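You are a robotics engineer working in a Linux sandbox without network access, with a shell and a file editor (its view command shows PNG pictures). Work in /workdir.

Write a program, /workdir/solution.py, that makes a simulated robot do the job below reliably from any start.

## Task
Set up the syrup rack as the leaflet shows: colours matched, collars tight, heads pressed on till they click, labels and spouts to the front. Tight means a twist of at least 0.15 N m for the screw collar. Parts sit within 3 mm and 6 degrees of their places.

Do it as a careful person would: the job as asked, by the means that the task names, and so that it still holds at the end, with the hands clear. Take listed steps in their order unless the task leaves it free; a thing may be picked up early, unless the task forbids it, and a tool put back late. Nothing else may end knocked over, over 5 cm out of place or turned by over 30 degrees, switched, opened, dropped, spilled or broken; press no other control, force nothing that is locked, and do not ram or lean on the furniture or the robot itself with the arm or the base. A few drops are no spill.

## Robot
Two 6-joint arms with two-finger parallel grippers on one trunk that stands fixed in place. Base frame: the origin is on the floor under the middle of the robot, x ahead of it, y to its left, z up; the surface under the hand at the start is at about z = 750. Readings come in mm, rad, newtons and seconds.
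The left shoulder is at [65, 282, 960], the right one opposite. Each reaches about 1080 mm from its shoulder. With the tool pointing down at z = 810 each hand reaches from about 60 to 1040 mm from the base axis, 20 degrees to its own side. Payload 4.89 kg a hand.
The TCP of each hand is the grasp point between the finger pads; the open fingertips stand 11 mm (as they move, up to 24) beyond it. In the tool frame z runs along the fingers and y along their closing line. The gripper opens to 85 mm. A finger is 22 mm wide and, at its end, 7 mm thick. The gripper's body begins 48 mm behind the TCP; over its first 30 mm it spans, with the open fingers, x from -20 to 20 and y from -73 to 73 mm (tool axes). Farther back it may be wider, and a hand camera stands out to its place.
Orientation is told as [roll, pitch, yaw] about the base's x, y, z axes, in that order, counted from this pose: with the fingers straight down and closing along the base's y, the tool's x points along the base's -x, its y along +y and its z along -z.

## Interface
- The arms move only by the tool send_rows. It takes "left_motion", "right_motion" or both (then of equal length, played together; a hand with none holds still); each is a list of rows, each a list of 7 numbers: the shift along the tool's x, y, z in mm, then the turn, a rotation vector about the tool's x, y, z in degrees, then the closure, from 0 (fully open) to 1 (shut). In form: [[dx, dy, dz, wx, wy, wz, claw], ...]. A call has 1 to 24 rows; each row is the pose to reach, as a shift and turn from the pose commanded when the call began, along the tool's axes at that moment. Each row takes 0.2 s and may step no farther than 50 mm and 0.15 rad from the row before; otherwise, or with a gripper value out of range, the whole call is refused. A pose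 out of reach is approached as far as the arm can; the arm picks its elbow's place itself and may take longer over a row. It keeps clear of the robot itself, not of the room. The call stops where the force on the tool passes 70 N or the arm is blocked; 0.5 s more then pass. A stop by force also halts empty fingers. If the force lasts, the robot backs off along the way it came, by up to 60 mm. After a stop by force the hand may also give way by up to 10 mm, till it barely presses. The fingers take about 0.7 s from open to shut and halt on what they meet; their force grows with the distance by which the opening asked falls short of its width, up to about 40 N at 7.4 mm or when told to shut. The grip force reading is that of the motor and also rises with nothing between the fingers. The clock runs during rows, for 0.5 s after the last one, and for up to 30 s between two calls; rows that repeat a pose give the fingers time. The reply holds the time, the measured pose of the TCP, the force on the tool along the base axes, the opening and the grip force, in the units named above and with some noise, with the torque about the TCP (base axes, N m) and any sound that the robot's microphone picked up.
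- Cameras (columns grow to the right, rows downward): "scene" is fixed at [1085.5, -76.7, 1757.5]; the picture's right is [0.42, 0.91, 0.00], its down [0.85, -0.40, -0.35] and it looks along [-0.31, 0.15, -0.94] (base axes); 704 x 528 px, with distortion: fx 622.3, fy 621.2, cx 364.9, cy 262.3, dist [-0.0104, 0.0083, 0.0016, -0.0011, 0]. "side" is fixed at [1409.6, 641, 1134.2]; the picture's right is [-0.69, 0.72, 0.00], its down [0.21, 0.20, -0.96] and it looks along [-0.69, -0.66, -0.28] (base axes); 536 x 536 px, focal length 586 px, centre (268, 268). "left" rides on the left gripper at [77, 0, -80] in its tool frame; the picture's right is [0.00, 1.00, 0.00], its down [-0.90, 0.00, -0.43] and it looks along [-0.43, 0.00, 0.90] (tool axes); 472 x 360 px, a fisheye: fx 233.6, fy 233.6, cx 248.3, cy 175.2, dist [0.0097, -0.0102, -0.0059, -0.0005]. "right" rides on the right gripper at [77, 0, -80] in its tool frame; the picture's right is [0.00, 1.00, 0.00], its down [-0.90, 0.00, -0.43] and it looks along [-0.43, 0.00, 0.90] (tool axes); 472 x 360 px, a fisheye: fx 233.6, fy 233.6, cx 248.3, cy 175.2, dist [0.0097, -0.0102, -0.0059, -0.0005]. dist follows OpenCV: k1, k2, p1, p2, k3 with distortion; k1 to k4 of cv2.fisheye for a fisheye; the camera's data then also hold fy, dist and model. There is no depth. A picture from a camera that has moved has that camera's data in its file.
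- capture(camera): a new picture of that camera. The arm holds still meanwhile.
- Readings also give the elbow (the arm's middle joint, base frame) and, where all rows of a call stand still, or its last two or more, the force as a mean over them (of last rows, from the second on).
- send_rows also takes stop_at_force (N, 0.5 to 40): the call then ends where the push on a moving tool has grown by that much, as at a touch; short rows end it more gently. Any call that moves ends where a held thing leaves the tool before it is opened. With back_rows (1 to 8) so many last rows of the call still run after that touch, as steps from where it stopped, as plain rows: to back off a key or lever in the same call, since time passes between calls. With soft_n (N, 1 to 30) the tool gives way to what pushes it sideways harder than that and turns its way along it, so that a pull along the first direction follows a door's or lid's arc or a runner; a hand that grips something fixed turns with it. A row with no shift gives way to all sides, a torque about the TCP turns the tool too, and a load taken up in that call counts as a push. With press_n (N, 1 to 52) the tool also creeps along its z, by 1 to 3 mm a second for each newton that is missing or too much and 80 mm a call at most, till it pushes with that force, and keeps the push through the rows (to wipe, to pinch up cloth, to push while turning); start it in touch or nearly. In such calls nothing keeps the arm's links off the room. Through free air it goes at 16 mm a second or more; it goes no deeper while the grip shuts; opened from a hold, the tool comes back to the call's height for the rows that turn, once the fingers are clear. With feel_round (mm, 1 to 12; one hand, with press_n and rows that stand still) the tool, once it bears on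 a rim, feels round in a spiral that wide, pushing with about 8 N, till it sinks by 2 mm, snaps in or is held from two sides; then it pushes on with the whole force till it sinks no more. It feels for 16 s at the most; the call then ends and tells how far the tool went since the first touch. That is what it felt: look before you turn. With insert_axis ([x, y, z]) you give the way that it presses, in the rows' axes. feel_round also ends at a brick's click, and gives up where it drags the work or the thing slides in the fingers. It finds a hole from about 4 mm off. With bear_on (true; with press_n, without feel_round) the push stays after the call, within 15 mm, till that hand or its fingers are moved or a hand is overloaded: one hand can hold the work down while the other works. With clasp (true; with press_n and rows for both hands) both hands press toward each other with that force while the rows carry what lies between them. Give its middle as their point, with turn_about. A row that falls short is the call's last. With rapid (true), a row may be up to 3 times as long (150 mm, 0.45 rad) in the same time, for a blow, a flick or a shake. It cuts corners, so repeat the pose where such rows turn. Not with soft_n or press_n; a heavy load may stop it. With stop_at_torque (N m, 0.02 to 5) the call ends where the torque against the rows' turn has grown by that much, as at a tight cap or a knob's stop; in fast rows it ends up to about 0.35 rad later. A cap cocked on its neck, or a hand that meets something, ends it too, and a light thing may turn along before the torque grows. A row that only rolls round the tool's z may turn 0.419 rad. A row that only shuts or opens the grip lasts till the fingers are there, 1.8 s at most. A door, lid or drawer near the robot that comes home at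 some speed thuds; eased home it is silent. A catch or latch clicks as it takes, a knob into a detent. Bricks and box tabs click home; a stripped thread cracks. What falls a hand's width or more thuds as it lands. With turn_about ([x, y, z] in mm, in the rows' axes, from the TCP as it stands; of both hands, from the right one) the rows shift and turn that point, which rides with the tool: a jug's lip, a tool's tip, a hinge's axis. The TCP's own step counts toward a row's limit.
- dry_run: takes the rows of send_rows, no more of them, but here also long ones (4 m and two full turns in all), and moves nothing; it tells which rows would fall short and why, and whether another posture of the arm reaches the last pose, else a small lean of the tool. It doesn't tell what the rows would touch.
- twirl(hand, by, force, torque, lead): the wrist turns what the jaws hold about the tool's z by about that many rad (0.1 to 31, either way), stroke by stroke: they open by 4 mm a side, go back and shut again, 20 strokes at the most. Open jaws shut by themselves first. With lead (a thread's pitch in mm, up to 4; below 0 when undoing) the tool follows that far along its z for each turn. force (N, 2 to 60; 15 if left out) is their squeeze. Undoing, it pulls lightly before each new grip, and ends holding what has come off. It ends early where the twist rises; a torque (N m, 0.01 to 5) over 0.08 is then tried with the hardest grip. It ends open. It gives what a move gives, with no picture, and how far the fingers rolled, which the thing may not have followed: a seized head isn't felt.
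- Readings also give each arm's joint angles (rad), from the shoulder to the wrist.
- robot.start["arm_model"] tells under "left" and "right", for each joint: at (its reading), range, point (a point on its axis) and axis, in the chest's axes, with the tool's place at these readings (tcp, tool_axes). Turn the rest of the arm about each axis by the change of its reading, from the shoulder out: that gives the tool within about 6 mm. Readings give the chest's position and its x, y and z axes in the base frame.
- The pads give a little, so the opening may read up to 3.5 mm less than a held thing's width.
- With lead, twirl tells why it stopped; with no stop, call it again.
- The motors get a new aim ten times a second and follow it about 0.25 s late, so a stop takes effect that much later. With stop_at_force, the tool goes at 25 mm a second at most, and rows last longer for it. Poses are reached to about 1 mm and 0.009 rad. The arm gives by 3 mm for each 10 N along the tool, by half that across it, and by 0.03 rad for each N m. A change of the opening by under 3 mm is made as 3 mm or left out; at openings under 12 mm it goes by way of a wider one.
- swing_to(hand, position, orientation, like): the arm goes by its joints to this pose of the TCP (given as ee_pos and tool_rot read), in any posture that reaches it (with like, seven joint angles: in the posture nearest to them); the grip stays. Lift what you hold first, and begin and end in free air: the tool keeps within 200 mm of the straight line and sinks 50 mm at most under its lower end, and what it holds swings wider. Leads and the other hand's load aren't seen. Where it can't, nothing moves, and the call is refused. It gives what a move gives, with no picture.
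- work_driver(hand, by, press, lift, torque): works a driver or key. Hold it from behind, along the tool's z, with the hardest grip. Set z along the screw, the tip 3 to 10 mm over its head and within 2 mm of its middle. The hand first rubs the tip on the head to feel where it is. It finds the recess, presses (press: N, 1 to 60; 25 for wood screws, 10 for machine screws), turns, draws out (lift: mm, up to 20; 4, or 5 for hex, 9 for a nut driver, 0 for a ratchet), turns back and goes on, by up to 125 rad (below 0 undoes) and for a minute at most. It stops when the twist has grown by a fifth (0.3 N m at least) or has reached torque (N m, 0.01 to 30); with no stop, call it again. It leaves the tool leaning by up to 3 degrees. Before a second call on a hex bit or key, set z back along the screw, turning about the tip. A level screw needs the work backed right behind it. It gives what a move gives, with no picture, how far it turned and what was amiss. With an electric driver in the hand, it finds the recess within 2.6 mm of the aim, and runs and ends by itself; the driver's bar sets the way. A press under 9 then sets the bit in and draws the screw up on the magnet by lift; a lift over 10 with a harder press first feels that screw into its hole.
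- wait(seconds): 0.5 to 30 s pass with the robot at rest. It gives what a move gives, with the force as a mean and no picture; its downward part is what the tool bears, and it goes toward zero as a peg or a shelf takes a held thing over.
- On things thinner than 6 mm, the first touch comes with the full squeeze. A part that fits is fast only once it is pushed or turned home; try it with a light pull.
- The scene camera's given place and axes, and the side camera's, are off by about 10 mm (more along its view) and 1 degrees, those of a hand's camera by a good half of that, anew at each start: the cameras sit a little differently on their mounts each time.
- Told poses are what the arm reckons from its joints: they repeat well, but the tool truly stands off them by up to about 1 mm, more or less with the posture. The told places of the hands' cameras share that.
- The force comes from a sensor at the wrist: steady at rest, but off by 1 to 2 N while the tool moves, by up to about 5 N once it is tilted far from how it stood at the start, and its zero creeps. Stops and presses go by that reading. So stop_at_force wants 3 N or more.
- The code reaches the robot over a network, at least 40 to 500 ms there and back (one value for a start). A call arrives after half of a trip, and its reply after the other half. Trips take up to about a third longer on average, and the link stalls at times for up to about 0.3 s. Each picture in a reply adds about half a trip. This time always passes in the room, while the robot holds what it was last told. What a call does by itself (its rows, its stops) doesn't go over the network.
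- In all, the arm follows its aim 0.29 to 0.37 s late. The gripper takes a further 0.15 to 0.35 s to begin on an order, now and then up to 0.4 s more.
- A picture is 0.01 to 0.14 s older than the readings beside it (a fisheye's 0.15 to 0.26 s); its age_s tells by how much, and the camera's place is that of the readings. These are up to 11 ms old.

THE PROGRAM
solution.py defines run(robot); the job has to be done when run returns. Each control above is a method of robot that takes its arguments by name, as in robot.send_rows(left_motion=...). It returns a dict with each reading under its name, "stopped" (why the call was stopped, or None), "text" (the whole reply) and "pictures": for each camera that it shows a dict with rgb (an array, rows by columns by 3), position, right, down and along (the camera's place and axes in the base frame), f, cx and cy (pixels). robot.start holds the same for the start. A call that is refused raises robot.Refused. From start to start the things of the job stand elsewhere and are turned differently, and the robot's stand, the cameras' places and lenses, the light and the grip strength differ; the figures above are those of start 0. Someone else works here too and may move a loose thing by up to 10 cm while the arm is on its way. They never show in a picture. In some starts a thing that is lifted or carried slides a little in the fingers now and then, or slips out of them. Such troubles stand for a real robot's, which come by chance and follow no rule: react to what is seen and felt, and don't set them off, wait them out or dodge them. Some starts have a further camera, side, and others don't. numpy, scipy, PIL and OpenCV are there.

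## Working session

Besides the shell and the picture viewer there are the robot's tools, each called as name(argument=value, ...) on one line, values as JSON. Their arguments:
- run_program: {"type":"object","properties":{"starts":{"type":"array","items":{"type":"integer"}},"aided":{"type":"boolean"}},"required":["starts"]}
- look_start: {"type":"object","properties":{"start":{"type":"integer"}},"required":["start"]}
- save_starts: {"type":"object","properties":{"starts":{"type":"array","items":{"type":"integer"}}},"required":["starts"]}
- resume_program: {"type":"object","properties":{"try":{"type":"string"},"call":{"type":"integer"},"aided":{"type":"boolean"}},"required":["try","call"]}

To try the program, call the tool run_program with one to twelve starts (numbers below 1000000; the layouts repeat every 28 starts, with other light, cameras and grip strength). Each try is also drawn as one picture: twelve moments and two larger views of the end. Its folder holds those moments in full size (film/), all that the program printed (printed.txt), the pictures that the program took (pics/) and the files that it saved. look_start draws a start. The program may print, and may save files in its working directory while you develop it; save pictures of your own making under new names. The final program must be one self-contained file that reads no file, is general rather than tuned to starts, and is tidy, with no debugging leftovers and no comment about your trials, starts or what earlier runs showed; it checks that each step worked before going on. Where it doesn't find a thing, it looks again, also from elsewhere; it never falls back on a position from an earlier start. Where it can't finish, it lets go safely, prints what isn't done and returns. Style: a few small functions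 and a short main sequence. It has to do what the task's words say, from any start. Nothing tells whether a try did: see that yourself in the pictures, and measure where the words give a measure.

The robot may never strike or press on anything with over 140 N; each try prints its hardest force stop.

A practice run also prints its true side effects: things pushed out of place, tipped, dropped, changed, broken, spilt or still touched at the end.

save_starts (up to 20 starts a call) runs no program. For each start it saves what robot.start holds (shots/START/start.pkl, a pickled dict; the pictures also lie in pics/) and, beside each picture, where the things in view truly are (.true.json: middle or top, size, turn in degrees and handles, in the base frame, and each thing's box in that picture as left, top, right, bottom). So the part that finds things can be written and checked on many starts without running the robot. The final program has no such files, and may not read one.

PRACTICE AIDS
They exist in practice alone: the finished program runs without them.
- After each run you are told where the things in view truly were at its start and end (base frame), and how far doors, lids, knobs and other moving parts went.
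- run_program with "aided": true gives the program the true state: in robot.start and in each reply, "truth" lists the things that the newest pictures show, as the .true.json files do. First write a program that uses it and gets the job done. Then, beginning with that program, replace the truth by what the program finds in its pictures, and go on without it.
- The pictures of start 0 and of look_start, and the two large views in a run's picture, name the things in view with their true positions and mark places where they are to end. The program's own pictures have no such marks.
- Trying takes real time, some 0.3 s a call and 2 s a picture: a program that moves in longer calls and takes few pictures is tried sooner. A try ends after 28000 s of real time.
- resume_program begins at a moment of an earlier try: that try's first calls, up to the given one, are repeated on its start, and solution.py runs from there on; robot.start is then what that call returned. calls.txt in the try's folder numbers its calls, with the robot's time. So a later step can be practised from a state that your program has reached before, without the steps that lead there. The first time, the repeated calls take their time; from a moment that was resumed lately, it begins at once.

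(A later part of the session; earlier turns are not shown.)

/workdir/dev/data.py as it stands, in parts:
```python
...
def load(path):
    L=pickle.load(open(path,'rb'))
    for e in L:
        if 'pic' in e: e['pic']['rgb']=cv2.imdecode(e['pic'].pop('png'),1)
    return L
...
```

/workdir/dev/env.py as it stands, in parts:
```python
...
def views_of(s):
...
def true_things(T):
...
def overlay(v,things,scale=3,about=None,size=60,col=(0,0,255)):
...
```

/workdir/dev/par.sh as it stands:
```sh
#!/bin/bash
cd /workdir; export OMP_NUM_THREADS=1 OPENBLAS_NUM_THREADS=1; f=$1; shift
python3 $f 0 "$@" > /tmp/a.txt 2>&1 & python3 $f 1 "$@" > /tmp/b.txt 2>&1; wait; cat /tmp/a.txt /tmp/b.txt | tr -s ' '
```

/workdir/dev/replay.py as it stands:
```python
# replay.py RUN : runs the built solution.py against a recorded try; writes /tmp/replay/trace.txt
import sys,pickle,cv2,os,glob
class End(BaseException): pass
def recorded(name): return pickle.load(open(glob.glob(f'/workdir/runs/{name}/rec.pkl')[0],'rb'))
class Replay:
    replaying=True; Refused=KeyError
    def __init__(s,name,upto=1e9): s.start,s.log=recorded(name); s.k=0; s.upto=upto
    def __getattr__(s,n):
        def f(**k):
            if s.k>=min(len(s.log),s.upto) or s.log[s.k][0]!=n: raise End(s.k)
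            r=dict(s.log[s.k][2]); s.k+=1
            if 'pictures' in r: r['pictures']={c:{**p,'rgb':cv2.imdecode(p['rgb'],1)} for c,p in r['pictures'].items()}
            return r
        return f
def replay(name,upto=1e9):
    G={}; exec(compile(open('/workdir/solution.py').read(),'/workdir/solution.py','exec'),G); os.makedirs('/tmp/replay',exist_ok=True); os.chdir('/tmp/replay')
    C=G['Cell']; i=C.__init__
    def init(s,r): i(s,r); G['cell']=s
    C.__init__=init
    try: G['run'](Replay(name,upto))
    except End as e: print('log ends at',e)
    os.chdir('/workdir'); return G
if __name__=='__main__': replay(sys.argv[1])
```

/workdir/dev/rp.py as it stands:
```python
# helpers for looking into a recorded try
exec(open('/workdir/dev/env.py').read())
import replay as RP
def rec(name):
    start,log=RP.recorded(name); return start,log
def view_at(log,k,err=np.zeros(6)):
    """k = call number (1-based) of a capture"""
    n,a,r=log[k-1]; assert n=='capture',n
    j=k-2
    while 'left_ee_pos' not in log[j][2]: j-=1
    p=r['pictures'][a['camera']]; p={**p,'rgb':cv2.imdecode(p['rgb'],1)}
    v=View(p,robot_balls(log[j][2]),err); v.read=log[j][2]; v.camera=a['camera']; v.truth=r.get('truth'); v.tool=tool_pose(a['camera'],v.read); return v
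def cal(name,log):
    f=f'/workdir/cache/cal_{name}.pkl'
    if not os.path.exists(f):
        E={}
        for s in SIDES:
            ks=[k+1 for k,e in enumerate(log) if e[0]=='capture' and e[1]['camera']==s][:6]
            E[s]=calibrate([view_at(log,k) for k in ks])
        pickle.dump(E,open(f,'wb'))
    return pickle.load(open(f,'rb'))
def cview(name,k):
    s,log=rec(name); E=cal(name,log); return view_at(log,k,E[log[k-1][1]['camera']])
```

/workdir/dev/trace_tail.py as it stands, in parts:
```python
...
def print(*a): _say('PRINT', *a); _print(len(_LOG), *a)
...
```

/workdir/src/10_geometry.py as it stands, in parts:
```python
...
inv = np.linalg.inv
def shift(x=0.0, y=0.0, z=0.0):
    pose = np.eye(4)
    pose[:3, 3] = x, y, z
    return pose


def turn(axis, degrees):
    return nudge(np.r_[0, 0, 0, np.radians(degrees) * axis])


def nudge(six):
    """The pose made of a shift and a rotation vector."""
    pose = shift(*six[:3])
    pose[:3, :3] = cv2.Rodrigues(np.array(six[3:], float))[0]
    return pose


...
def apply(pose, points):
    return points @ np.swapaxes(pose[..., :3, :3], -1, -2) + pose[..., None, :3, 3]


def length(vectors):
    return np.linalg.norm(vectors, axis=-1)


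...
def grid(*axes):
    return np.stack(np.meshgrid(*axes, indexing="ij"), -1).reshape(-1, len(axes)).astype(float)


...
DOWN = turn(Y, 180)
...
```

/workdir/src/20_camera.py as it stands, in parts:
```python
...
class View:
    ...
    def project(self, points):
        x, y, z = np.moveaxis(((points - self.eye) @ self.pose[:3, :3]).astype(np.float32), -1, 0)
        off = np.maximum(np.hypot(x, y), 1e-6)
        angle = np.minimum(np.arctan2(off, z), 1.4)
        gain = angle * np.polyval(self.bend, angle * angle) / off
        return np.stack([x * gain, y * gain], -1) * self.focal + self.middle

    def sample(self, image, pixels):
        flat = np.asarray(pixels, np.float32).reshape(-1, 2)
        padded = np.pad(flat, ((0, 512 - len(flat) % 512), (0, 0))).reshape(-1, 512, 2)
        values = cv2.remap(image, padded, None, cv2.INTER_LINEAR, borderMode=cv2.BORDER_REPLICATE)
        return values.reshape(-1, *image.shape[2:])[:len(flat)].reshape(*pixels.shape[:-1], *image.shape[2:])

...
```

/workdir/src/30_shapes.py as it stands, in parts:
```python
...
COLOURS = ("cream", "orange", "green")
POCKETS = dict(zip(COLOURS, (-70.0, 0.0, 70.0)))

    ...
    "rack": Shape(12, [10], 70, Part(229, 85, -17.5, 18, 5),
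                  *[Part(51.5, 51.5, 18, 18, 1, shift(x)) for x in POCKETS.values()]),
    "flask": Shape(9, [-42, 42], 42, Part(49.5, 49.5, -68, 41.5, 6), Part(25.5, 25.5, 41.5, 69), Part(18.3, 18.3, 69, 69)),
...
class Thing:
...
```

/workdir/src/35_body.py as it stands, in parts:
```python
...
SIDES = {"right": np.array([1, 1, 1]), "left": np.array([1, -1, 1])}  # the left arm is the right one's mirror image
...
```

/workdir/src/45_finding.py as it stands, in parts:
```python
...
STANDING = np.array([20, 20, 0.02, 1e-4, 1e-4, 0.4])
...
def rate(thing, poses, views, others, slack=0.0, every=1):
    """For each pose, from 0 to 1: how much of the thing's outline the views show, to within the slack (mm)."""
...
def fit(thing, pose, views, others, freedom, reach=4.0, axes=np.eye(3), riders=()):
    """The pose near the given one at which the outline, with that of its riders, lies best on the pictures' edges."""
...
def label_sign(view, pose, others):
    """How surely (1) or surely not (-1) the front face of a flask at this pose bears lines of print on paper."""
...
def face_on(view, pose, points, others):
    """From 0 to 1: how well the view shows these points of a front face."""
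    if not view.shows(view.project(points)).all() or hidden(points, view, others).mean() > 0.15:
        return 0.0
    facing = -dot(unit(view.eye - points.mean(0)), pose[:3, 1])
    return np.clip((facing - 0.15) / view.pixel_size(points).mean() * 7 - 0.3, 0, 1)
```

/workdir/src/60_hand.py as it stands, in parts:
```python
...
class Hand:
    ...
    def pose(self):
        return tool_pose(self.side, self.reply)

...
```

```bash
cd /workdir && cat > dev/tr.sh <<'EOF'
#!/bin/bash
# tr.sh RUN FROM TO
awk -v a=$2 -v b=$3 '$1>=a && $1<=b' /workdir/runs/$1/trace.txt | sed -e "s/{'stopped': .stopped in row/STOP/; s/FORCE line, as far along as the tool got.}//; s/(right hand)://; s/(left hand)://; s/send_rows //; s/  */ /g; s/true h/h/; s/{'stop_at_force': \([0-9]*\)}/saf\1/" | cut -c1-${4:-230}
EOF
chmod +x dev/tr.sh; dev/tr.sh 014_start30 160 280
```

```text
161 check_hold left -> (608.2 68.1 1041.3 h-152.2 t0.3) r0.67 err[1.2 0.8 0.3] h-70.0 t0 hold [ 1.3 1.42 19.01 -0.12 0.52 89.99]
161 confirm left green flask -> (608.6 66.9 826.5 h-151.2 t0.0) r0.67 err[ 0.6 0.9 -0.5] h-152.0 t0
163 * saf6 [608.8, 64.7, 925.0] F [0.3, 0.2, -0.4] T [-0.09, 0.0, 0.03] w 15.6 STOP 18 
163 lower left (608.6 66.9 905.5 h-152.0 t0.0) 124 6 -> 0.46 (609.4 66.4 906.0 h-152.2 t0.2) r0.67 err[ 2.4 -0.4 -135. ] h-70.0 t0
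165 insert_pump -> True
165 screw_collar cream
165 plan collar -> left (-0.0 -0.0 17.0 h-105.0 t180.0) (733.4 135.3 891.5 h-152.0 t0.0) (815.3 432.6 766.0 h3.8 t0.0) r0.87 err[ 1.3 0.6 -0. ] h90.0 t0
168 confirm left collar -> (814.3 433.2 766.0 h7.9 t0.0) r0.87 err[ 0.3 1.2 -0. ] h90.0 t0
174 take left collar (-0.0 -0.0 17.0 h-105.0 t180.0) -> (814.2 433.3 801.2 h7.9 t0.0) r0.87 err[ 0.2 1.3 35.2] h90.0 t0
177 check_hold left -> (735.0 136.5 965.7 h-151.6 t0.4) r0.87 err[ 1. -0.5 -0.3] h-69.0 t0 hold [ 0.66 0.98 17.08 -0.02 -0.03 74.98]
177 confirm left cream flask -> (733.8 135.2 826.5 h-151.9 t0.0) r0.76 err[ 0.8 1.2 -0.5] h-152.0 t0
180 * saf6 [733.2, 134.4, 923.2] F [0.0, 0.1, 0.1] T [-0.06, 0.02, 0.0] w 35.0 STOP 14 
180 lower left (733.8 135.2 891.5 h-152.0 t0.0) 56 6 -> 14.61 (734.0 135.3 906.1 h-152.1 t0.1) r0.87 err[ 0. -1.7 -59.9] h-69.0 t0
181 !! MOVED screw collar2 [733. 135. 906.] -> [733. 134. 896.] yaw -70.0 -70.0 tilt 0 0 in tool [ 0.6 -0.1 17.2] [-0.4 -0.3 27.2]
184 * twirl {'hand': 'left', 'by': 20, 'force': 20, 'torque': 0.28, 'lead': 3} [733.9, 134.6, 909.6] F [0.4, -0.1, -0.2] T [-0.02, 0.07, -0.02] w 52.1 {'stopped': 'the twist at the wrist rose to the torque asked for', 'fingers rol
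186 screw_collar -> True
186 screw_collar orange
186 plan collar -> left (-0.0 -0.0 17.0 h-105.0 t180.0) (670.7 100.8 891.5 h-152.0 t0.0) (815.3 360.6 766.0 h-3.0 t0.0) r0.87 err[1.3 0.6 0. ] h90.0 t0
189 confirm left collar -> (814.3 361.0 766.0 h-10.2 t0.0) r0.87 err[0.3 1. 0. ] h90.0 t0
195 take left collar (-0.0 -0.0 17.0 h-105.0 t180.0) -> (814.3 360.9 800.8 h-10.2 t0.1) r0.87 err[ 0.3 0.9 34.8] h90.0 t0
198 check_hold left -> (671.9 102.3 966.9 h-151.8 t0.1) r0.87 err[ 0.9 0.3 -0.1] h-52.0 t0 hold [ 1.08 1.21 16.5 -0.03 -0.01 74.85]
198 confirm left orange flask -> (670.9 100.9 826.5 h-153.0 t0.0) r0.60 err[ 0.9 0.9 -0.5] h-153.0 t0
201 * saf6 [670.3, 99.4, 922.0] F [0.9, 0.0, -0.1] T [-0.03, 0.14, -0.01] w 35.0 STOP 14 
201 lower left (670.9 100.9 891.5 h-152.0 t0.0) 56 6 -> 13.98 (671.2 100.7 905.5 h-152.4 t0.1) r0.87 err[ 0.2 -1.3 -61.5] h-52.0 t0
202 !! MOVED screw collar1 [670. 100. 906.] -> [670. 100. 896.] yaw -53.0 -52.0 tilt 0 0 in tool [ 0.7 -0.1 16. ] [-0.1 -0.3 26.3]
205 * twirl {'hand': 'left', 'by': 20, 'force': 20, 'torque': 0.28, 'lead': 3} [670.5, 100.0, 910.7] F [0.7, 0.6, 0.1] T [-0.11, 0.1, 0.01] w 52.1 {'stopped': 'the twist at the wrist rose to the torque asked for', 'fingers rolled'
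207 screw_collar -> True
207 screw_collar green
207 plan collar -> left (-0.0 -0.0 17.0 h-105.0 t180.0) (608.6 66.9 891.5 h-152.0 t0.0) (815.2 288.8 766.0 h3.6 t0.0) r0.91 err[1.2 0.8 0. ] h90.0 t0
210 confirm left collar -> (814.1 289.2 766.0 h5.9 t0.0) r0.91 err[0.1 1.2 0. ] h90.0 t0
216 take left collar (-0.0 -0.0 17.0 h-105.0 t180.0) -> (814.3 289.1 801.1 h5.9 t0.0) r0.91 err[ 0.3 1.1 35.1] h90.0 t0
219 check_hold left -> (610.4 68.3 967.7 h-151.8 t0.1) r0.91 err[ 1.4 0.3 -0.3] h-62.0 t0 hold [ 0.97 1.09 16.59 0.07 -0.09 74.79]
219 confirm left green flask -> (609.0 66.1 826.5 h-152.1 t0.0) r0.67 err[ 1. 0.1 -0.5] h-152.0 t0
221 * saf6 [607.8, 65.0, 913.2] F [0.3, -0.2, 0.5] T [-0.08, 0.06, 0.0] w 33.4 STOP 16 
221 lower left (609.0 66.1 891.5 h-152.0 t0.0) 56 6 -> 5.09 (608.7 66.2 896.6 h-151.8 t0.0) r0.91 err[-62.3 -33.8 4.6] h121.0 t0
224 !! MOVED screw collar0 [607. 66. 896.] -> [608. 66. 892.] yaw -62.0 101.0 tilt 0 0 in tool [ 0.4 -2. 18.2] [ 0.1 0.2 17.6]
224 * twirl {'hand': 'left', 'by': 20, 'force': 20, 'torque': 0.28, 'lead': 3} [607.8, 65.9, 909.6] F [0.6, 0.4, -0.1] T [-0.08, 0.1, -0.03] w 51.3 {'stopped': 'the twist at the wrist rose to the torque asked for', 'fingers rolled
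226 screw_collar -> True
226 press_head cream
226 plan cream head -> left (-0.0 -6.5 20.9 h90.0 t160.0) (733.8 135.2 938.5 h-152.0 t0.0) (730.2 432.6 768.5 h91.5 t0.0) r0.64 err[1.2 1. 0.5] h90.0 t0
228 confirm left cream head -> (730.3 433.5 768.5 h90.6 t0.0) r0.64 err[1.3 1.7 0.5] h90.0 t0
234 take left cream head (-0.0 -6.5 20.9 h90.0 t160.0) -> (730.4 433.6 803.7 h90.6 t0.0) r0.64 err[ 1.4 1.8 35.7] h90.0 t0
235 !! MOVED cream pump head [744. 433. 804.] -> [738. 219. 982.] yaw 89.0 178.0 tilt 1 9 in tool [-13.9 -0.3 17.3] [-16.1 -1.4 17.1]
237 check_hold left -> (733.8 137.7 997.6 h-156.3 t1.6) r0.64 err[-0.8 0.5 -0.5] h-158.0 t1 hold [ -3.7 0.39 22.22 16.15 -14.9 -84.58]
237 confirm left cream flask -> (733.8 134.8 826.5 h-152.6 t0.0) r0.76 err[-0.2 0.8 -0.5] h-152.0 t0
240 * saf6 [732.6, 138.3, 968.6] F [0.2, -0.2, 0.1] T [-0.07, 0.07, -0.01] w 24.7 STOP 7 
240 lower left (733.8 134.8 938.5 h-152.0 t0.0) 18 6 -> 7.96 (733.9 134.2 946.5 h-152.1 t0.2) r0.64 err[ -1.7 -3.4 -51.5] h-158.0 t1
241 * saf40 [732.8, 138.2, 959.2] F [-4.9, -0.4, 36.9] T [-0.24, 0.09, -0.03] w 24.7 {'heard': 'snap'}
243 press_head -> True
243 press_head orange
243 plan orange head -> left (-0.0 -6.5 20.9 h90.0 t160.0) (670.9 100.9 938.5 h-152.0 t0.0) (730.0 288.4 768.5 h89.8 t0.0) r0.56 err[1. 0.4 0.5] h90.0 t0
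246 confirm left orange head -> (730.2 289.5 768.5 h89.8 t0.0) r0.56 err[1.2 1.4 0.5] h90.0 t0
252 take left orange head (-0.0 -6.5 20.9 h90.0 t160.0) -> (730.1 289.4 803.9 h89.8 t0.0) r0.56 err[ 1.1 1.3 35.9] h90.0 t0
255 check_hold left -> (668.9 101.5 999.2 h-151.5 t0.3) r0.56 err[-0.8 0.8 0.2] h-153.0 t2 hold [ -1.37 -0.08 21.21 15.74 -15.72 -89.59]
255 confirm left orange flask -> (670.1 101.5 826.5 h-150.7 t0.0) r0.60 err[-0.9 1.5 -0.5] h-150.0 t0
258 * saf6 [667.5, 106.5, 966.9] F [0.6, -0.4, -0.8] T [-0.04, 0.1, -0.02] w 24.7 STOP 7 
258 lower left (670.1 101.5 938.5 h-152.0 t0.0) 18 6 -> 7.96 (670.3 101.4 946.5 h-152.0 t0.3) r0.56 err[ 0.7 0.7 -52.5] h-153.0 t2
259 !! MOVED orange pump head [665. 113. 947.] -> [665. 113. 939.] yaw -153.0 -154.0 tilt 2 0 in tool [-13.2 -0.7 16.4] [-13.2 0.1 13.8]
259 * saf40 [668.3, 106.4, 956.6] F [-3.0, 1.0, 35.8] T [-0.26, 0.01, -0.06] w 24.7 {'heard': 'snap'}
261 press_head -> True
261 press_head green
261 plan green head -> left (0.0 0.0 22.0 h90.0 t180.0) (609.0 66.1 938.5 h-152.0 t0.0) (748.0 355.1 768.5 h-145.5 t0.0) r0.71 err[ 0.1 -0.4 0.5] h-147.0 t0
263 confirm left green head -> (747.4 356.5 768.5 h-146.5 t0.0) r0.71 err[-0.3 1.1 0.5] h-147.0 t0
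269 take left green head (0.0 0.0 22.0 h90.0 t180.0) -> (746.9 356.6 804.1 h-146.5 t0.0) r0.71 err[-0.8 1.2 36.1] h-147.0 t0
271 check_hold left -> (609.1 65.7 997.2 h-150.4 t0.3) r0.71 err[-0.8 1.9 0.2] h-152.0 t0 hold [ -0.66 -0.21 21.22 0.19 -0.04 -91.39]
271 confirm left green flask -> (607.5 66.6 826.5 h-151.0 t0.0) r0.67 err[-0.5 0.6 -0.5] h-151.0 t0
274 * saf6 [607.7, 66.3, 967.0] F [0.0, -0.1, -1.9] T [0.01, 0.04, -0.01] w 24.7 STOP 6 
274 lower left (607.5 66.6 938.5 h-152.0 t0.0) 18 6 -> 7.26 (607.6 66.8 945.8 h-151.9 t0.3) r0.71 err[ -2. 3.2 -51.3] h-152.0 t0
275 !! MOVED green pump head [602. 77. 946.] -> [603. 77. 939.] yaw -153.0 -154.0 tilt 0 1 in tool [-12.3 0.2 20.9] [-13.5 -0. 16.4]
275 * saf40 [608.8, 65.1, 955.6] F [-3.8, 3.1, 34.4] T [-0.01, 0.01, -0.05] w 24.7 {'heard': 'snap'}
277 press_head -> True
279 real 993 s, cpu 51 s, 364 MB
```

```bash
cd /workdir && dev/tr.sh 014_start29 62 68; echo; dev/tr.sh 014_start32 78 84; echo; dev/tr.sh 014_start37 50 57; echo; dev/tr.sh 014_start52 94 98; echo;  dev/tr.sh 014_start41 210 213; echo; dev/tr.sh 014_start34 280 297; echo; dev/tr.sh 014_start46 256 270; grep -h twirl runs/014_*/trace.txt | sed 's/.*stopped/stopped/' | cut -c1-200 | sort | uniq -c | sort -rn | head -30
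```

```text
 62 take right cream flask (0.0 0.0 32.0 h-90.0 t180.0) -> (831.7 -224.7 869.8 h64.4 t0.1) r0.77 err[-1.3 0.3 44.8] h63.0 t0
 65 check_hold right -> (717.5 63.8 936.2 h-95.9 t0.2) r0.77 err[-0.5 0.8 0.2] h-97.0 t0 hold [ 0.89 -0.43 32.11 0.01 -0.11 90.08]
 65 confirm right rack -> (710.1 -6.4 767.5 h-95.8 t0.0) r0.87 err[-0.9 0.6 -0.5] h-96.0 t0
 68 * saf10 [718.2, 63.6, 886.5] F [0.3, 0.0, 1.5] T [-0.15, 0.04, 0.0] w 50.5 STOP 6 
 68 lower right (717.1 63.3 826.5 h-95.8 t0.0) 36 10 -> 27.89 (717.5 63.0 854.4 h-95.9 t0.8) r0.77 err[ -0.5 -0. -81.6] h-97.0 t0
 68 PRINT the cream flask did not go into its pocket
 68 PRINT Not done: the cream flask did not go into its pocket
 68 real 332 s, cpu 42 s, 306 MB

 78 take right cream flask (0.0 0.0 32.0 h-90.0 t180.0) -> (745.4 -286.0 870.4 h-177.7 t0.0) r0.78 err[ 0.4 -1. 45.4] h-178.0 t0
 81 check_hold right -> (611.5 -31.6 936.9 h-24.6 t0.1) r0.78 err[-0.5 1.4 -0.1] h-25.0 t1 hold [-0.15 0.63 31.48 0.04 -0.37 89.78]
 81 confirm right rack -> (676.4 -61.7 767.5 h-24.6 t0.0) r0.88 err[ 0.4 -0.7 -0.5] h-25.0 t0
 84 * saf10 [613.9, -32.4, 886.1] F [0.8, 0.3, 0.6] T [-0.06, 0.06, 0.02] w 50.0 STOP 6 
 84 lower right (612.8 -32.6 826.5 h-24.6 t0.0) 36 10 -> 28.10 (613.3 -32.0 854.6 h-24.6 t0.1) r0.78 err[ 1.3 1. -82.4] h-25.0 t1
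 84 PRINT the cream flask did not go into its pocket
 84 PRINT Not done: the cream flask did not go into its pocket
 84 real 367 s, cpu 44 s, 364 MB

 51 take right cream flask (0.0 0.0 32.0 h-90.0 t180.0) -> (776.6 -213.1 869.4 h55.3 t0.0) r0.72 err[-2.4 -0.1 44.4] h56.0 t0
 54 check_hold right -> (725.1 108.8 937.8 h-114.5 t0.0) r0.72 err[-0.9 0.8 -0.2] h-114.0 t0 hold [ 2.19 0.5 31.97 0.19 -0.16 89.9 ]
 54 confirm right rack -> (700.6 41.2 767.5 h-115.9 t0.0) r0.85 err[ 1.6 -0.8 -0.5] h-115.0 t0
 57 * saf10 [733.3, 102.8, 887.0] F [0.4, -0.2, 1.1] T [0.01, 0.03, 0.0] w 49.9 STOP 7 
 57 lower right (731.2 104.2 826.5 h-115.9 t0.0) 36 10 -> 28.52 (731.7 104.3 855.0 h-116.2 t0.2) r0.72 err[ 5.7 -3.7 -83. ] h-114.0 t0
 57 PRINT the cream flask did not go into its pocket
 57 PRINT Not done: the cream flask did not go into its pocket
 57 real 326 s, cpu 44 s, 307 MB

 95 take right green flask (0.0 0.0 32.0 h-0.0 t180.0) -> (747.2 -311.6 870.4 h74.2 t0.1) r0.68 err[ 1.2 -0.6 45.4] h76.0 t0
 98 check_hold right -> (662.2 -33.6 936.4 h-166.4 t0.1) r0.68 err[-0.8 0.4 -0.6] h-165.0 t0 hold [ 1.65 0.54 32.1 0.15 0.18 -179.89]
 98 confirm right rack -> (730.5 -17.6 767.5 h-166.3 t0.0) r0.00 err[-0.5 0.4 -0.5] h-166.0 t0
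 98 PRINT the rack is not where it was
 98 PRINT Not done: the rack is not where it was
 98 real 407 s, cpu 45 s, 307 MB

213 check_hold left -> (662.5 41.7 966.9 h162.6 t0.1) r0.95 err[ 0.5 -1.3 -0.1] h-114.0 t0 hold [ -2.11 -0.03 17.25 -0. -0.16 134.92]
213 confirm left green flask -> (661.1 43.3 826.5 h163.4 t0.0) r0.00 err[-0.9 -1.7 -0.5] h162.0 t0
213 PRINT the green flask is not where it was
213 PRINT Not done: the green flask is not where it was
213 real 813 s, cpu 49 s, 365 MB

280 confirm right orange head -> (729.2 89.7 768.5 h90.1 t0.0) r0.64 err[0.2 0.7 0.5] h90.0 t0
286 take right orange head (-0.0 -0.0 22.0 h-90.0 t180.0) -> (729.0 90.6 803.3 h90.1 t0.0) r0.64 err[-0. 1.6 35.3] h90.0 t0
287 !! MOVED orange pump head [743. 89. 804.] -> [710. -28. 978.] yaw 91.0 5.0 tilt 0 1 in tool [13.8 1.5 20.8] [15. -2.4 20.2]
288 !! MOVED orange pump head [710. -28. 978.] -> [ 693. -113. 997.] yaw 5.0 -121.0 tilt 1 2 in tool [15. -2.4 20.2] [13.2 -2.7 23.5]
290 check_hold right -> (702.3 -116.7 998.9 h-120.3 t0.3) r0.64 err[-2.8 3.4 1.8] h-121.0 t2 hold [ 3.65 0.42 21.52 0.33 -0.11 80.18]
290 confirm right orange flask -> (705.9 -119.9 826.5 h-130.6 t0.0) r0.66 err[-0.1 2.1 -0.5] h-131.0 t0
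293 * saf6 [707.9, -122.5, 973.8] F [0.3, -0.3, 0.5] T [0.05, 0.03, 0.02] w 24.5 STOP 4 
293 lower right (705.9 -119.9 938.5 h-130.3 t0.0) 18 6 -> 13.79 (706.0 -119.3 952.3 h-130.4 t0.4) r0.64 err[ 2.3 2.8 -44.6] h-121.0 t2
294 !! MOVED orange pump head [ 697. -114. 950.] -> [ 698. -114. 945.] yaw -131.0 -131.0 tilt 2 11 in tool [13.4 -3.1 23.8] [13.4 -3.3 16.3]
296 press_head -> True
296 press_head green
296 plan green head -> right (-0.0 -0.0 22.0 h-90.0 t180.0) (660.8 -174.9 938.5 h-130.3 t0.0) (729.1 161.1 768.5 h89.2 t0.0) r0.75 err[ 0.1 -0.1 0.5] h90.0 t0

257 confirm left orange head -> (753.8 182.3 768.5 h145.0 t0.0) r0.61 err[1.8 0.8 0.5] h145.0 t0
263 take left orange head (-0.0 -0.0 22.0 h-90.0 t180.0) -> (754.0 182.4 803.8 h145.0 t0.0) r0.61 err[ 2. 0.9 35.8] h145.0 t0
265 check_hold left -> (715.3 67.4 998.0 h-177.2 t0.2) r0.61 err[ 1.7 1.4 -0. ] h-178.0 t1 hold [ 1.09 1.65 21.91 -0.24 -0.21 88.93]
265 confirm left orange flask -> (714.5 68.5 826.5 h-178.9 t0.0) r0.61 err[ 1.5 0.5 -0.5] h-179.0 t0
268 * saf6 [713.3, 66.7, 972.7] F [-1.5, 0.0, 0.3] T [-0.02, -0.14, 0.04] w 25.0 STOP 5 
268 lower left (714.5 68.5 938.5 h-178.5 t0.0) 18 6 -> 12.26 (714.9 67.9 950.8 h-178.7 t0.2) r0.61 err[ 1.5 1.9 -47.2] h-178.0 t1
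269 !! MOVED caramel flask [713. 68. 827.] -> [713. 75. 829.] yaw -179.0 -178.0 tilt 0 6
269 !! MOVED orange pump [713. 69. 858.] -> [713. 78. 860.] yaw -101.0 -100.0 tilt 0 6
269 !! MOVED screw collar1 [713. 68. 892.] -> [713. 82. 894.] yaw 81.0 81.0 tilt 0 6 in tool [ 0.9 0. 80.7] [15. 0.3 48.9]
269 !! MOVED orange pump head [713. 80. 950.] -> [712. 70. 941.] yaw -179.0 -177.0 tilt 1 88 in tool [13.2 -0.2 22.8] [ 3.2 -1. 1.8]
270 !! MOVED caramel flask [713. 75. 829.] -> [713. 68. 827.] yaw -178.0 -178.0 tilt 6 0
270 !! MOVED orange pump [713. 78. 860.] -> [714. 69. 858.] yaw -100.0 -100.0 tilt 6 0 in tool [10.8 0.4 82.9] [ 1.8 1.3 84.8]
270 !! MOVED screw collar1 [713. 82. 894.] -> [713. 68. 892.] yaw 81.0 82.0 tilt 6 0 in tool [15. 0.3 48.9] [ 0.9 0.2 50.8]
270 !! MOVED orange pump head [712. 70. 941.] -> [667. -31. 762.] yaw -177.0 144.0 tilt 88 180 in tool [ 3.2 -1. 1.8] [-98.5 -45.6 180.5]
270 * {} [713.0, 66.8, 942.8] F [-0.9, 0.8, 0.2] T [-0.09, -0.09, 0.01] w 46.4 {'heard': 'thud'}
      3 stopped': 'the twist at the wrist rose to the torque asked for', 'fingers rolled': 9.058, 'strokes': 5}
      2 stopped': 'the twist at the wrist rose to the torque asked for', 'fingers rolled': 9.233, 'strokes': 5}
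      2 stopped': 'the twist at the wrist rose to the torque asked for', 'fingers rolled': 9.215, 'strokes': 5}
      1 stopped': 'the twist at the wrist rose to the torque asked for', 'fingers rolled': 9.791, 'strokes': 6}
      1 stopped': 'the twist at the wrist rose to the torque asked for', 'fingers rolled': 9.791, 'strokes': 5}
      1 stopped': 'the twist at the wrist rose to the torque asked for', 'fingers rolled': 9.721, 'strokes': 6}
      1 stopped': 'the twist at the wrist rose to the torque asked for', 'fingers rolled': 9.704, 'strokes': 6}
      1 stopped': 'the twist at the wrist rose to the torque asked for', 'fingers rolled': 9.617, 'strokes': 6}
      1 stopped': 'the twist at the wrist rose to the torque asked for', 'fingers rolled': 9.617, 'strokes': 5}
      1 stopped': 'the twist at the wrist rose to the torque asked for', 'fingers rolled': 9.547, 'strokes': 6}
      1 stopped': 'the twist at the wrist rose to the torque asked for', 'fingers rolled': 9.46, 'strokes': 5}
      1 stopped': 'the twist at the wrist rose to the torque asked for', 'fingers rolled': 9.425, 'strokes': 5}
      1 stopped': 'the twist at the wrist rose to the torque asked for', 'fingers rolled': 9.372, 'strokes': 6}
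      1 stopped': 'the twist at the wrist rose to the torque asked for', 'fingers rolled': 9.338, 'strokes': 5}
      1 stopped': 'the twist at the wrist rose to the torque asked for', 'fingers rolled': 9.303, 'strokes': 5}
      1 stopped': 'the twist at the wrist rose to the torque asked for', 'fingers rolled': 9.023, 'strokes': 5}
```

```bash
cd /workdir && sed -i 's/(-70.0, 0.0, 70.0)/(-72.0, 0.0, 72.0)/; s/Part(51.5, 51.5, 18, 18, 1, shift(x))/Part(52.5, 52.5, 18, 18, 1, shift(x))/' src/30_shapes.py && python3 - <<'EOF'
exec(open('/workdir/dev/rp.py').read())
ims=[]
for name,k in (('014_start52',98),('014_start41',213),('014_start46',265),('014_start34',290)):
    v=cview(name,k); T=true_things(v.truth)
    ims.append(overlay(v,[],4,apply(v.tool,np.array([[0,0,70.]]))[0],90))
cv2.imwrite('view/a.png',np.vstack([np.hstack(ims[:2]),np.hstack(ims[2:])]))
EOF
```

```text
(no output)
```

View /workdir/view/a.png

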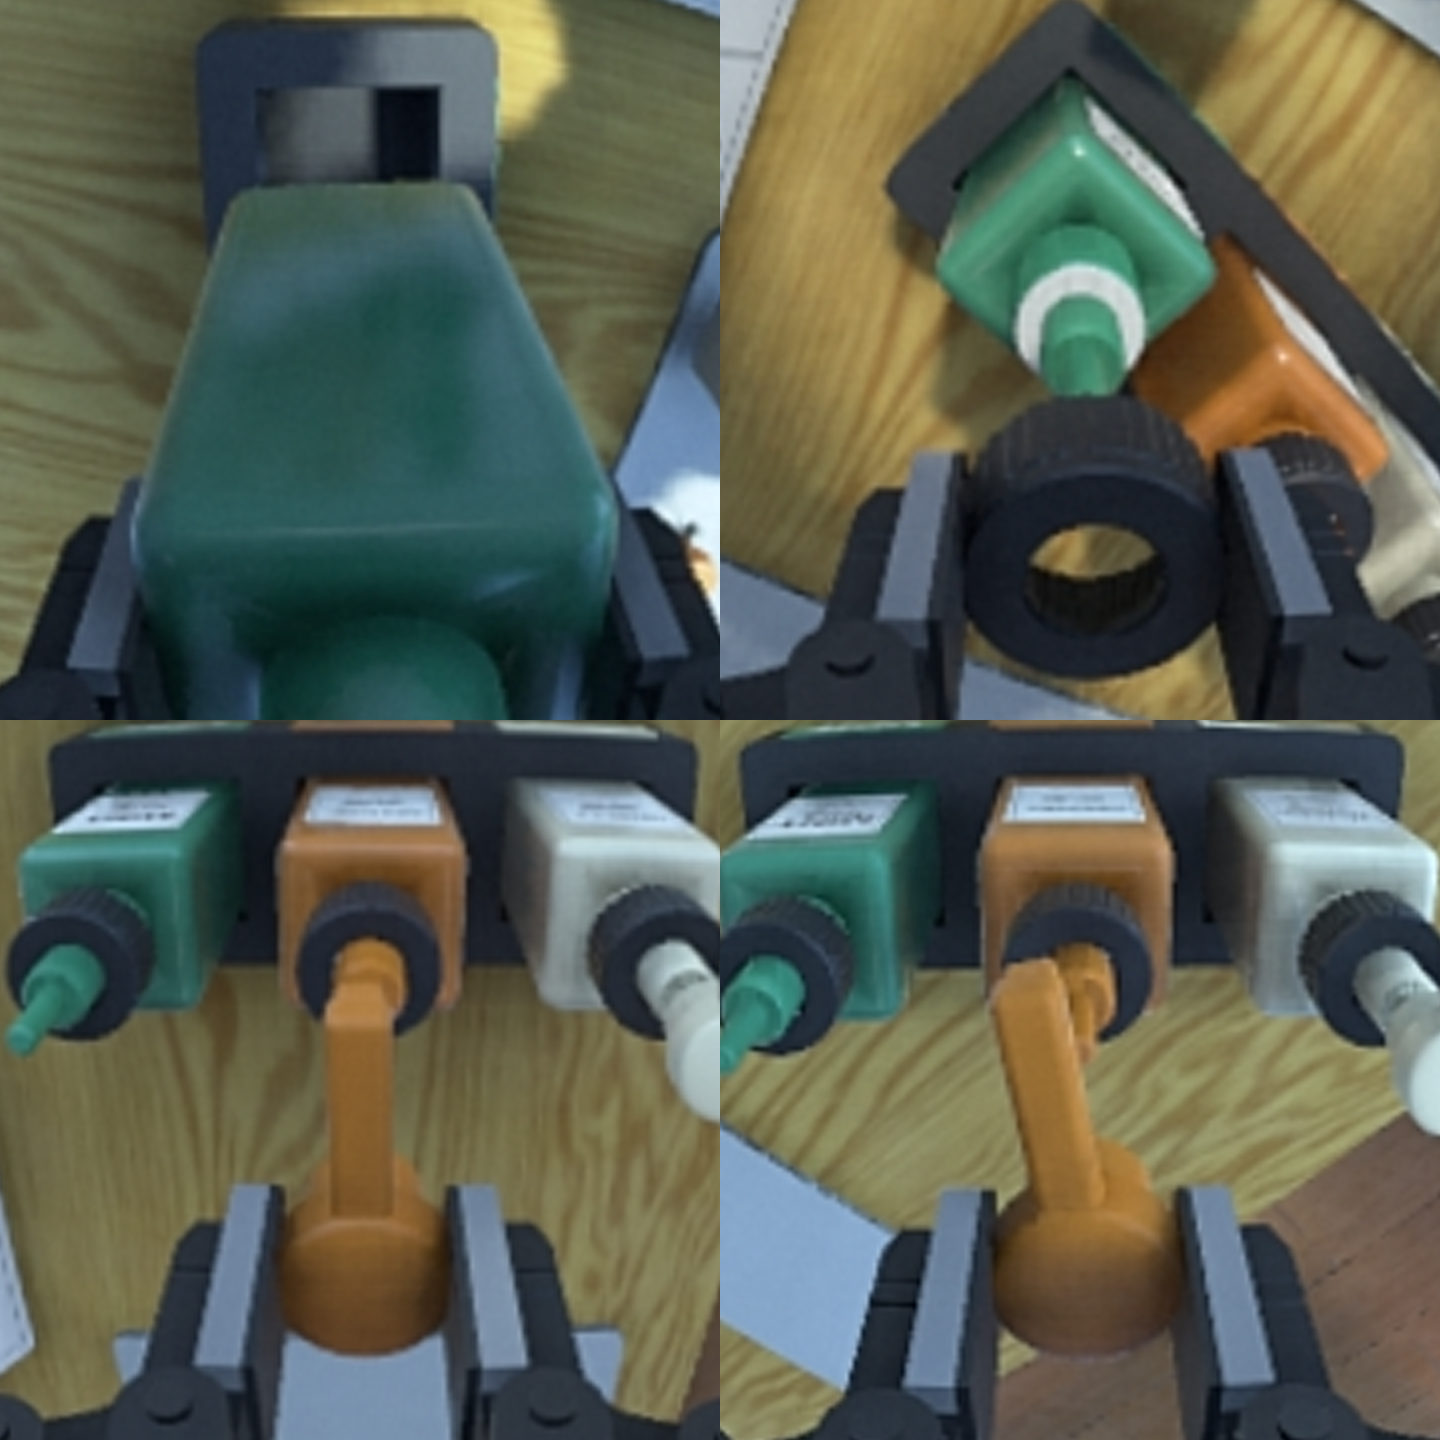

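```bash
cd /workdir
cat > /tmp/t.py <<'EOF'
exec(open('/workdir/dev/rp.py').read())
import re
def jaw_middle(view_list,tool):
    view=view_list[-1]
    grey=np.median([np.log(v.smooth[...,1]+10) for v in view_list],0)
    across=np.arange(36,56,0.1)
    prof=[np.abs(np.diff(view.sample(grey,view.project(apply(tool,grid([11],s*across,np.arange(-20,6,2))))).reshape(len(across),-1).mean(1))) for s in (1,-1)]
    c=np.correlate(prof[0],prof[1],'same'); k=c.argmax()
    return (k-len(c)//2)*0.05, [36+0.1*p.argmax() for p in prof]
for d in sorted(glob.glob('runs/014_*')):
    name=d[5:]; s,log=rec(name); E=cal(name,log); tr=open(d+'/trace.txt').read()
    for sd in SIDES:
        ks=[k+1 for k,e in enumerate(log) if e[0]=='capture' and e[1]['camera']==sd][:6]
        V=[view_at(log,k,E[sd]) for k in ks]
        m=jaw_middle(V,V[-1].tool)
        ys=[float(x.split()[1]) for x in re.findall(r'check_hold %s.*hold \[(.*)\]'%sd,tr)]
        print(name,sd,'%.2f'%m[0],np.round(m[1],1),np.array(ys))
EOF
python3 /tmp/t.py
```

```text
014_start29 right 0.00 [44.4 44.6] [-0.43]
014_start29 left 1.00 [51.6 49.4] []
014_start30 right 0.55 [44.7 43.7] [-0.96  0.26  0.66]
014_start30 left 2.00 [45.7 41.8] [ 1.44  1.39  1.42  0.98  1.21  1.09  0.39 -0.08 -0.21]
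014_start32 right 0.30 [43.9 51.5] [0.63]
014_start32 left -0.50 [43.  43.8] []
014_start33 right 0.50 [53.1 49.2] [0.15 1.34 1.32]
014_start33 left -0.90 [43.5 50.9] [ 0.97 -0.89]
014_start34 right 1.00 [54.2 52.1] [0.06 0.59 0.38 0.64 0.24 0.42 0.15]
014_start34 left 0.75 [45.1 52. ] [-0.13 -0.89 -0.8  -0.49  0.29]
014_start36 right 0.20 [44.4 44. ] [-0.12  0.18  0.6 ]
014_start36 left 0.85 [44.8 48.6] [ 2.09  2.07 -0.15  0.   -0.05 -0.04  1.41  1.73  2.23]
014_start37 right 1.25 [50.5 42.6] [0.5]
014_start37 left 1.65 [51.6 51.3] []
014_start41 right 0.05 [43.8 52. ] [-0.37 -0.04  0.23]
014_start41 left -0.90 [42.8 44.4] [-0.11  0.57 -0.08 -0.27  1.15 -0.03]
014_start44 right 1.10 [45.6 51.9] [0.65 0.71 1.33]
014_start44 left 1.85 [45.8 47.8] [ 1.29  2.09 -0.57 -0.54 -0.65 -0.59]
014_start45 right 0.95 [50.7 52.1] [1.1  0.83]
014_start45 left 1.05 [45.4 51.8] [ 1.27 -0.13 -0.35 -0.08 -0.51  0.15  0.42 -0.09  1.16  0.58]
014_start46 right 0.75 [44.3 51.3] [ 0.57  0.74 -0.07]
014_start46 left 0.00 [51.8 43.2] [ 1.39  1.12  1.28  1.55  1.61  1.32 -0.85  1.65 -1.18]
014_start52 right 0.40 [52.7 52.1] [1.37 0.41 0.54]
014_start52 left 0.25 [49.5 43.6] []
```

```bash
cd /workdir && cat > /tmp/t.py <<'EOF'
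exec(open('/workdir/dev/rp.py').read())
import re
name='014_start36'; tr=open(f'runs/{name}/trace.txt').read(); ims=[]
rows=re.findall(r'(\d+) +take left (\w+ ?\w*) .*\n(?:.*\n)*?(\d+) +check_hold left.*hold \[(.*)\]',tr)
for _,what,k,h in rows:
    h=np.array(h.split(),float); v=cview(name,int(k)); w=what.split()
    hold=nudge(h/[1,1,1,57.3,57.3,57.3])@inv(DOWN)
    th=Thing(w[-1],w[0] if len(w)>1 else 'dark',v.tool@hold)
    v.rgb=v.rgb.copy(); v.rgb[v.open==0]=v.rgb[v.open==0]*0.6+50
    im=overlay(v,[th],4,apply(v.tool,np.array([[0,0,35.]]))[0],55)
    cv2.putText(im,'%s %s'%(k,h[:3]),(5,20),0,0.6,(0,255,255),2); ims.append(im)
cv2.imwrite('view/a.png',np.vstack([np.hstack(ims[i:i+3]) for i in (0,3,6)]))
EOF
python3 /tmp/t.py
```

```text
(no output)
```

View /workdir/view/a.png

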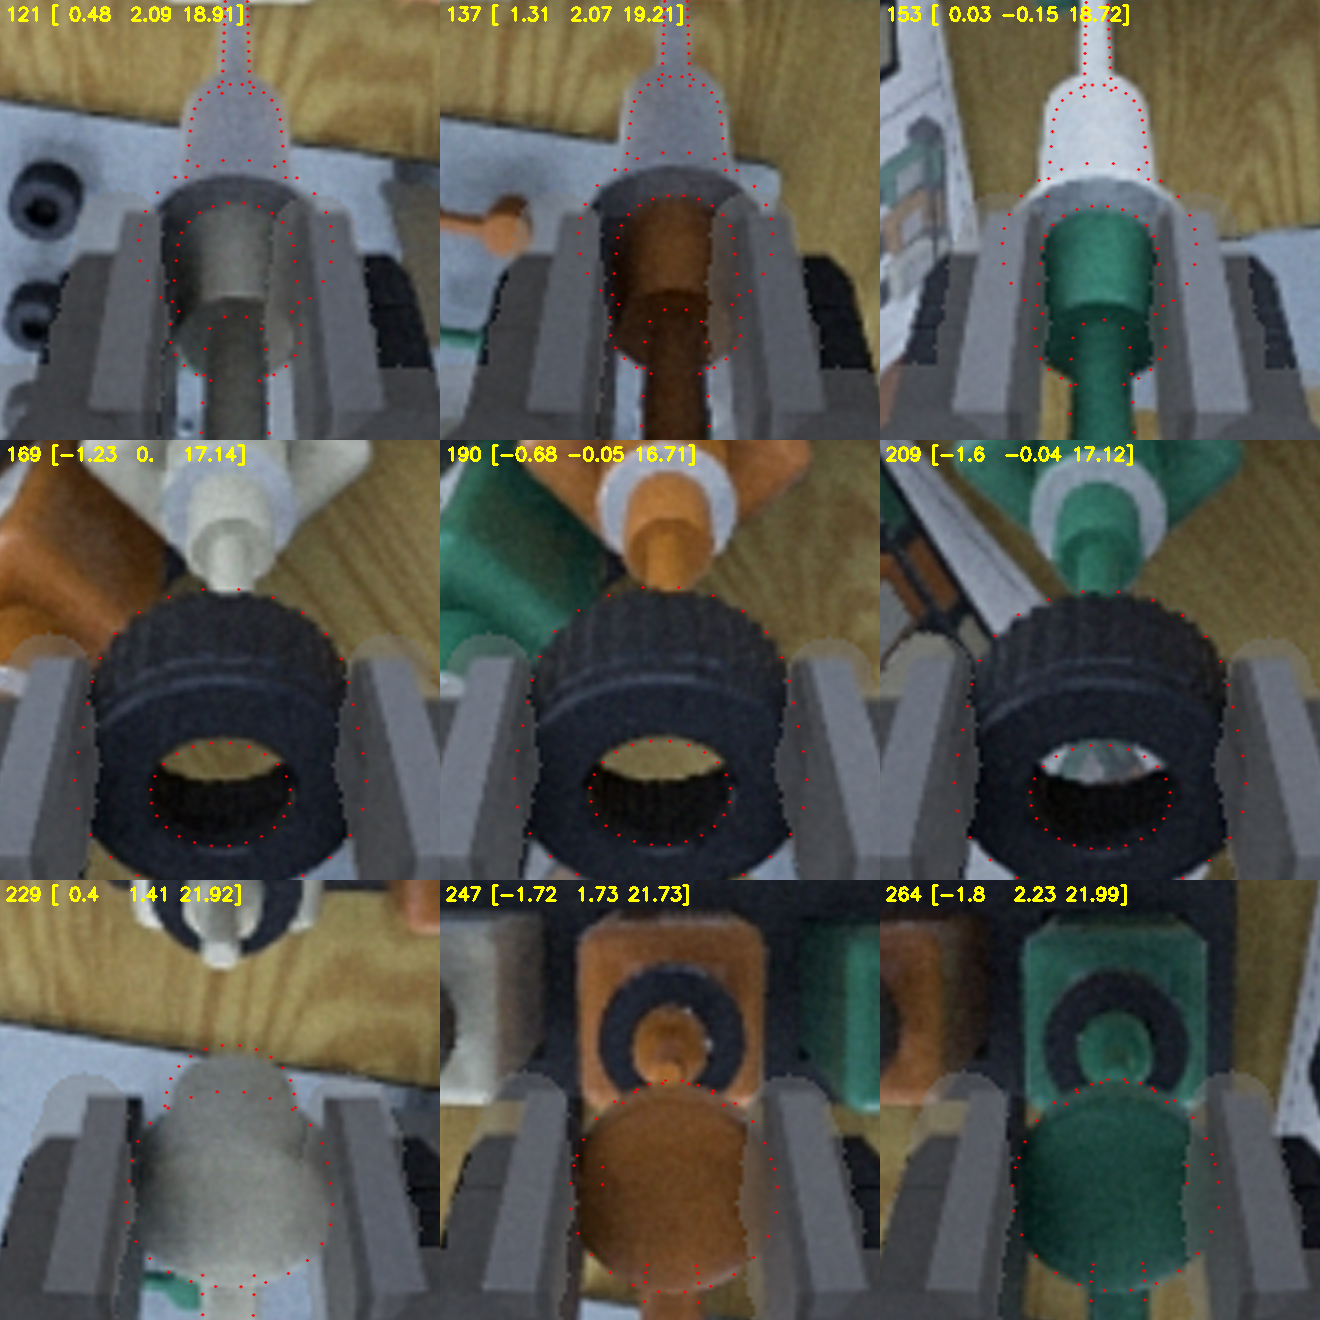

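```bash
cd /workdir
cat > /tmp/t.py <<'EOF'
exec(open('/workdir/dev/rp.py').read())
import re,collections
R=collections.defaultdict(list); rng=np.random.default_rng(0)
for d in sorted(glob.glob('runs/014_*'))[int(sys.argv[1])::2]:
    name=d[5:]; s,log=rec(name); E=cal(name,log); tr=open(d+'/trace.txt').read()
    for k,sd,what,x,y,z in re.findall(r'(\d+) +confirm (\w+) +(\w+ ?\w*?) +-> +\((\S+) (\S+) (\S+)',tr):
        v=view_at(log,int(k),E[sd]); T=true_things(v.truth); p=np.array([x,y,z],float)
        th=min([t for t in T if t.kind==what.split()[-1]],key=lambda t:length(t.place-p)); O=[t for t in T if t is not th and t.kind!='leaflet']
        held=v.read[sd+'_gripper_width']; held=any(length(t.place-v.tool[:3,3])<40 for t in T)
        P=fit(th,th.pose,[v],O,STANDING); r=rate(th,P[None],[v],O)[0]
        bad=[]
        for a in rng.uniform(0,6.28,2):
            Q=fit(th,shift(50*np.cos(a),50*np.sin(a))@th.pose,[v],O,STANDING); bad.append(rate(th,Q[None],[v],O)[0])
        R[th.kind,th.colour,held].append((r,max(bad),name,k))
pickle.dump(dict(R),open(f'/tmp/r{sys.argv[1]}.pkl','wb'))
EOF
dev/par.sh /tmp/t.py; python3 - <<'EOF'
import pickle,numpy as np
np.set_printoptions(precision=2,suppress=True,linewidth=200)
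A,B=[pickle.load(open(f'/tmp/r{i}.pkl','rb')) for i in (0,1)]
for k in sorted(set(A)|set(B)):
    v=A.get(k,[])+B.get(k,[]); r=np.array([x[:2] for x in v]); w=v[r[:,0].argmin()]
    print(k,len(v),'good',np.percentile(r[:,0],[0,10,50]),'bad',np.percentile(r[:,1],[50,90,100]),w[2:])
EOF
```

```text
('collar', 'dark', False) 22 good [0.88 0.9  0.93] bad [0.09 0.16 0.19] ('014_start30', '210')
('flask', 'cream', False) 21 good [0.69 0.73 0.76] bad [0.11 0.19 0.22] ('014_start36', '59')
('flask', 'cream', True) 20 good [0.56 0.56 0.67] bad [0.09 0.18 0.23] ('014_start46', '247')
('flask', 'green', False) 17 good [0.55 0.57 0.69] bad [0.08 0.14 0.16] ('014_start36', '94')
('flask', 'green', True) 19 good [0.43 0.46 0.61] bad [0.1  0.18 0.22] ('014_start45', '215')
('flask', 'orange', False) 18 good [0.44 0.46 0.61] bad [0.11 0.15 0.19] ('014_start52', '73')
('flask', 'orange', True) 20 good [0.37 0.38 0.52] bad [0.06 0.14 0.4 ] ('014_start36', '190')
('head', 'cream', False) 7 good [0.42 0.5  0.75] bad [0.06 0.09 0.12] ('014_start46', '239')
('head', 'green', False) 5 good [0.73 0.74 0.77] bad [0.04 0.04 0.04] ('014_start30', '263')
('head', 'orange', False) 5 good [0.76 0.76 0.78] bad [0.   0.04 0.04] ('014_start45', '243')
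('pump', 'cream', False) 8 good [0.55 0.57 0.63] bad [0.13 0.2  0.21] ('014_start44', '121')
('pump', 'green', False) 7 good [0.54 0.55 0.6 ] bad [0.16 0.22 0.25] ('014_start30', '153')
('pump', 'orange', False) 8 good [0.38 0.39 0.5 ] bad [0.12 0.15 0.16] ('014_start41', '130')
('rack', 'dark', False) 9 good [0.82 0.83 0.85] bad [0.21 0.44 0.46] ('014_start41', '58')
('rack', 'dark', True) 30 good [0.6  0.74 0.81] bad [0.21 0.31 0.66] ('014_start52', '98')
```

```bash
cd /workdir && cat > /tmp/t.py <<'EOF'
exec(open('/workdir/dev/rp.py').read())
rows=[]
for s,c in ((20,'green'),(26,'cream'),(4,'cream'),(6,'orange')):
    V,T=views_of(s); V=[v for v in V if v.tag=='survey']; TT=true_things(T); th=[t for t in TT if t.kind=='flask' and t.colour==c][0]; O=[t for t in TT if t is not th]
    ims=[]
    for q in range(4):
        P=th.pose@turn(Z,90*q)
        for v in V:
            pts=apply(P,grid(np.arange(-12, 13, 6), [-25.2], np.arange(-19, 24, 6))); f=face_on(v,P,pts,O)
            if f>0:
                g=apply(P,grid(np.arange(-25,25,.7),[-25.2],np.arange(45,-55,-.7))); im=v.sample(v.rgb,v.project(g)).reshape(72,-1,3).transpose(1,0,2)[...,::-1].copy()
                im=cv2.copyMakeBorder(im,30,0,0,4,0); cv2.putText(im,'%d f%.1f'%(q,f),(0,11),0,0.4,(0,255,255),1); cv2.putText(im,'%.2f'%(label_sign(v,P,O)/f),(0,25),0,0.4,(0,255,255),1); ims.append(im)
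    r=np.hstack(ims); rows.append(np.pad(r,((0,0),(0,max(0,1100-r.shape[1])),(0,0)))[:,:1100])
cv2.imwrite('view/a.png',cv2.resize(np.vstack(rows),None,fx=1.3,fy=1.3))
EOF
python3 /tmp/t.py
```

```text
(no output)
```

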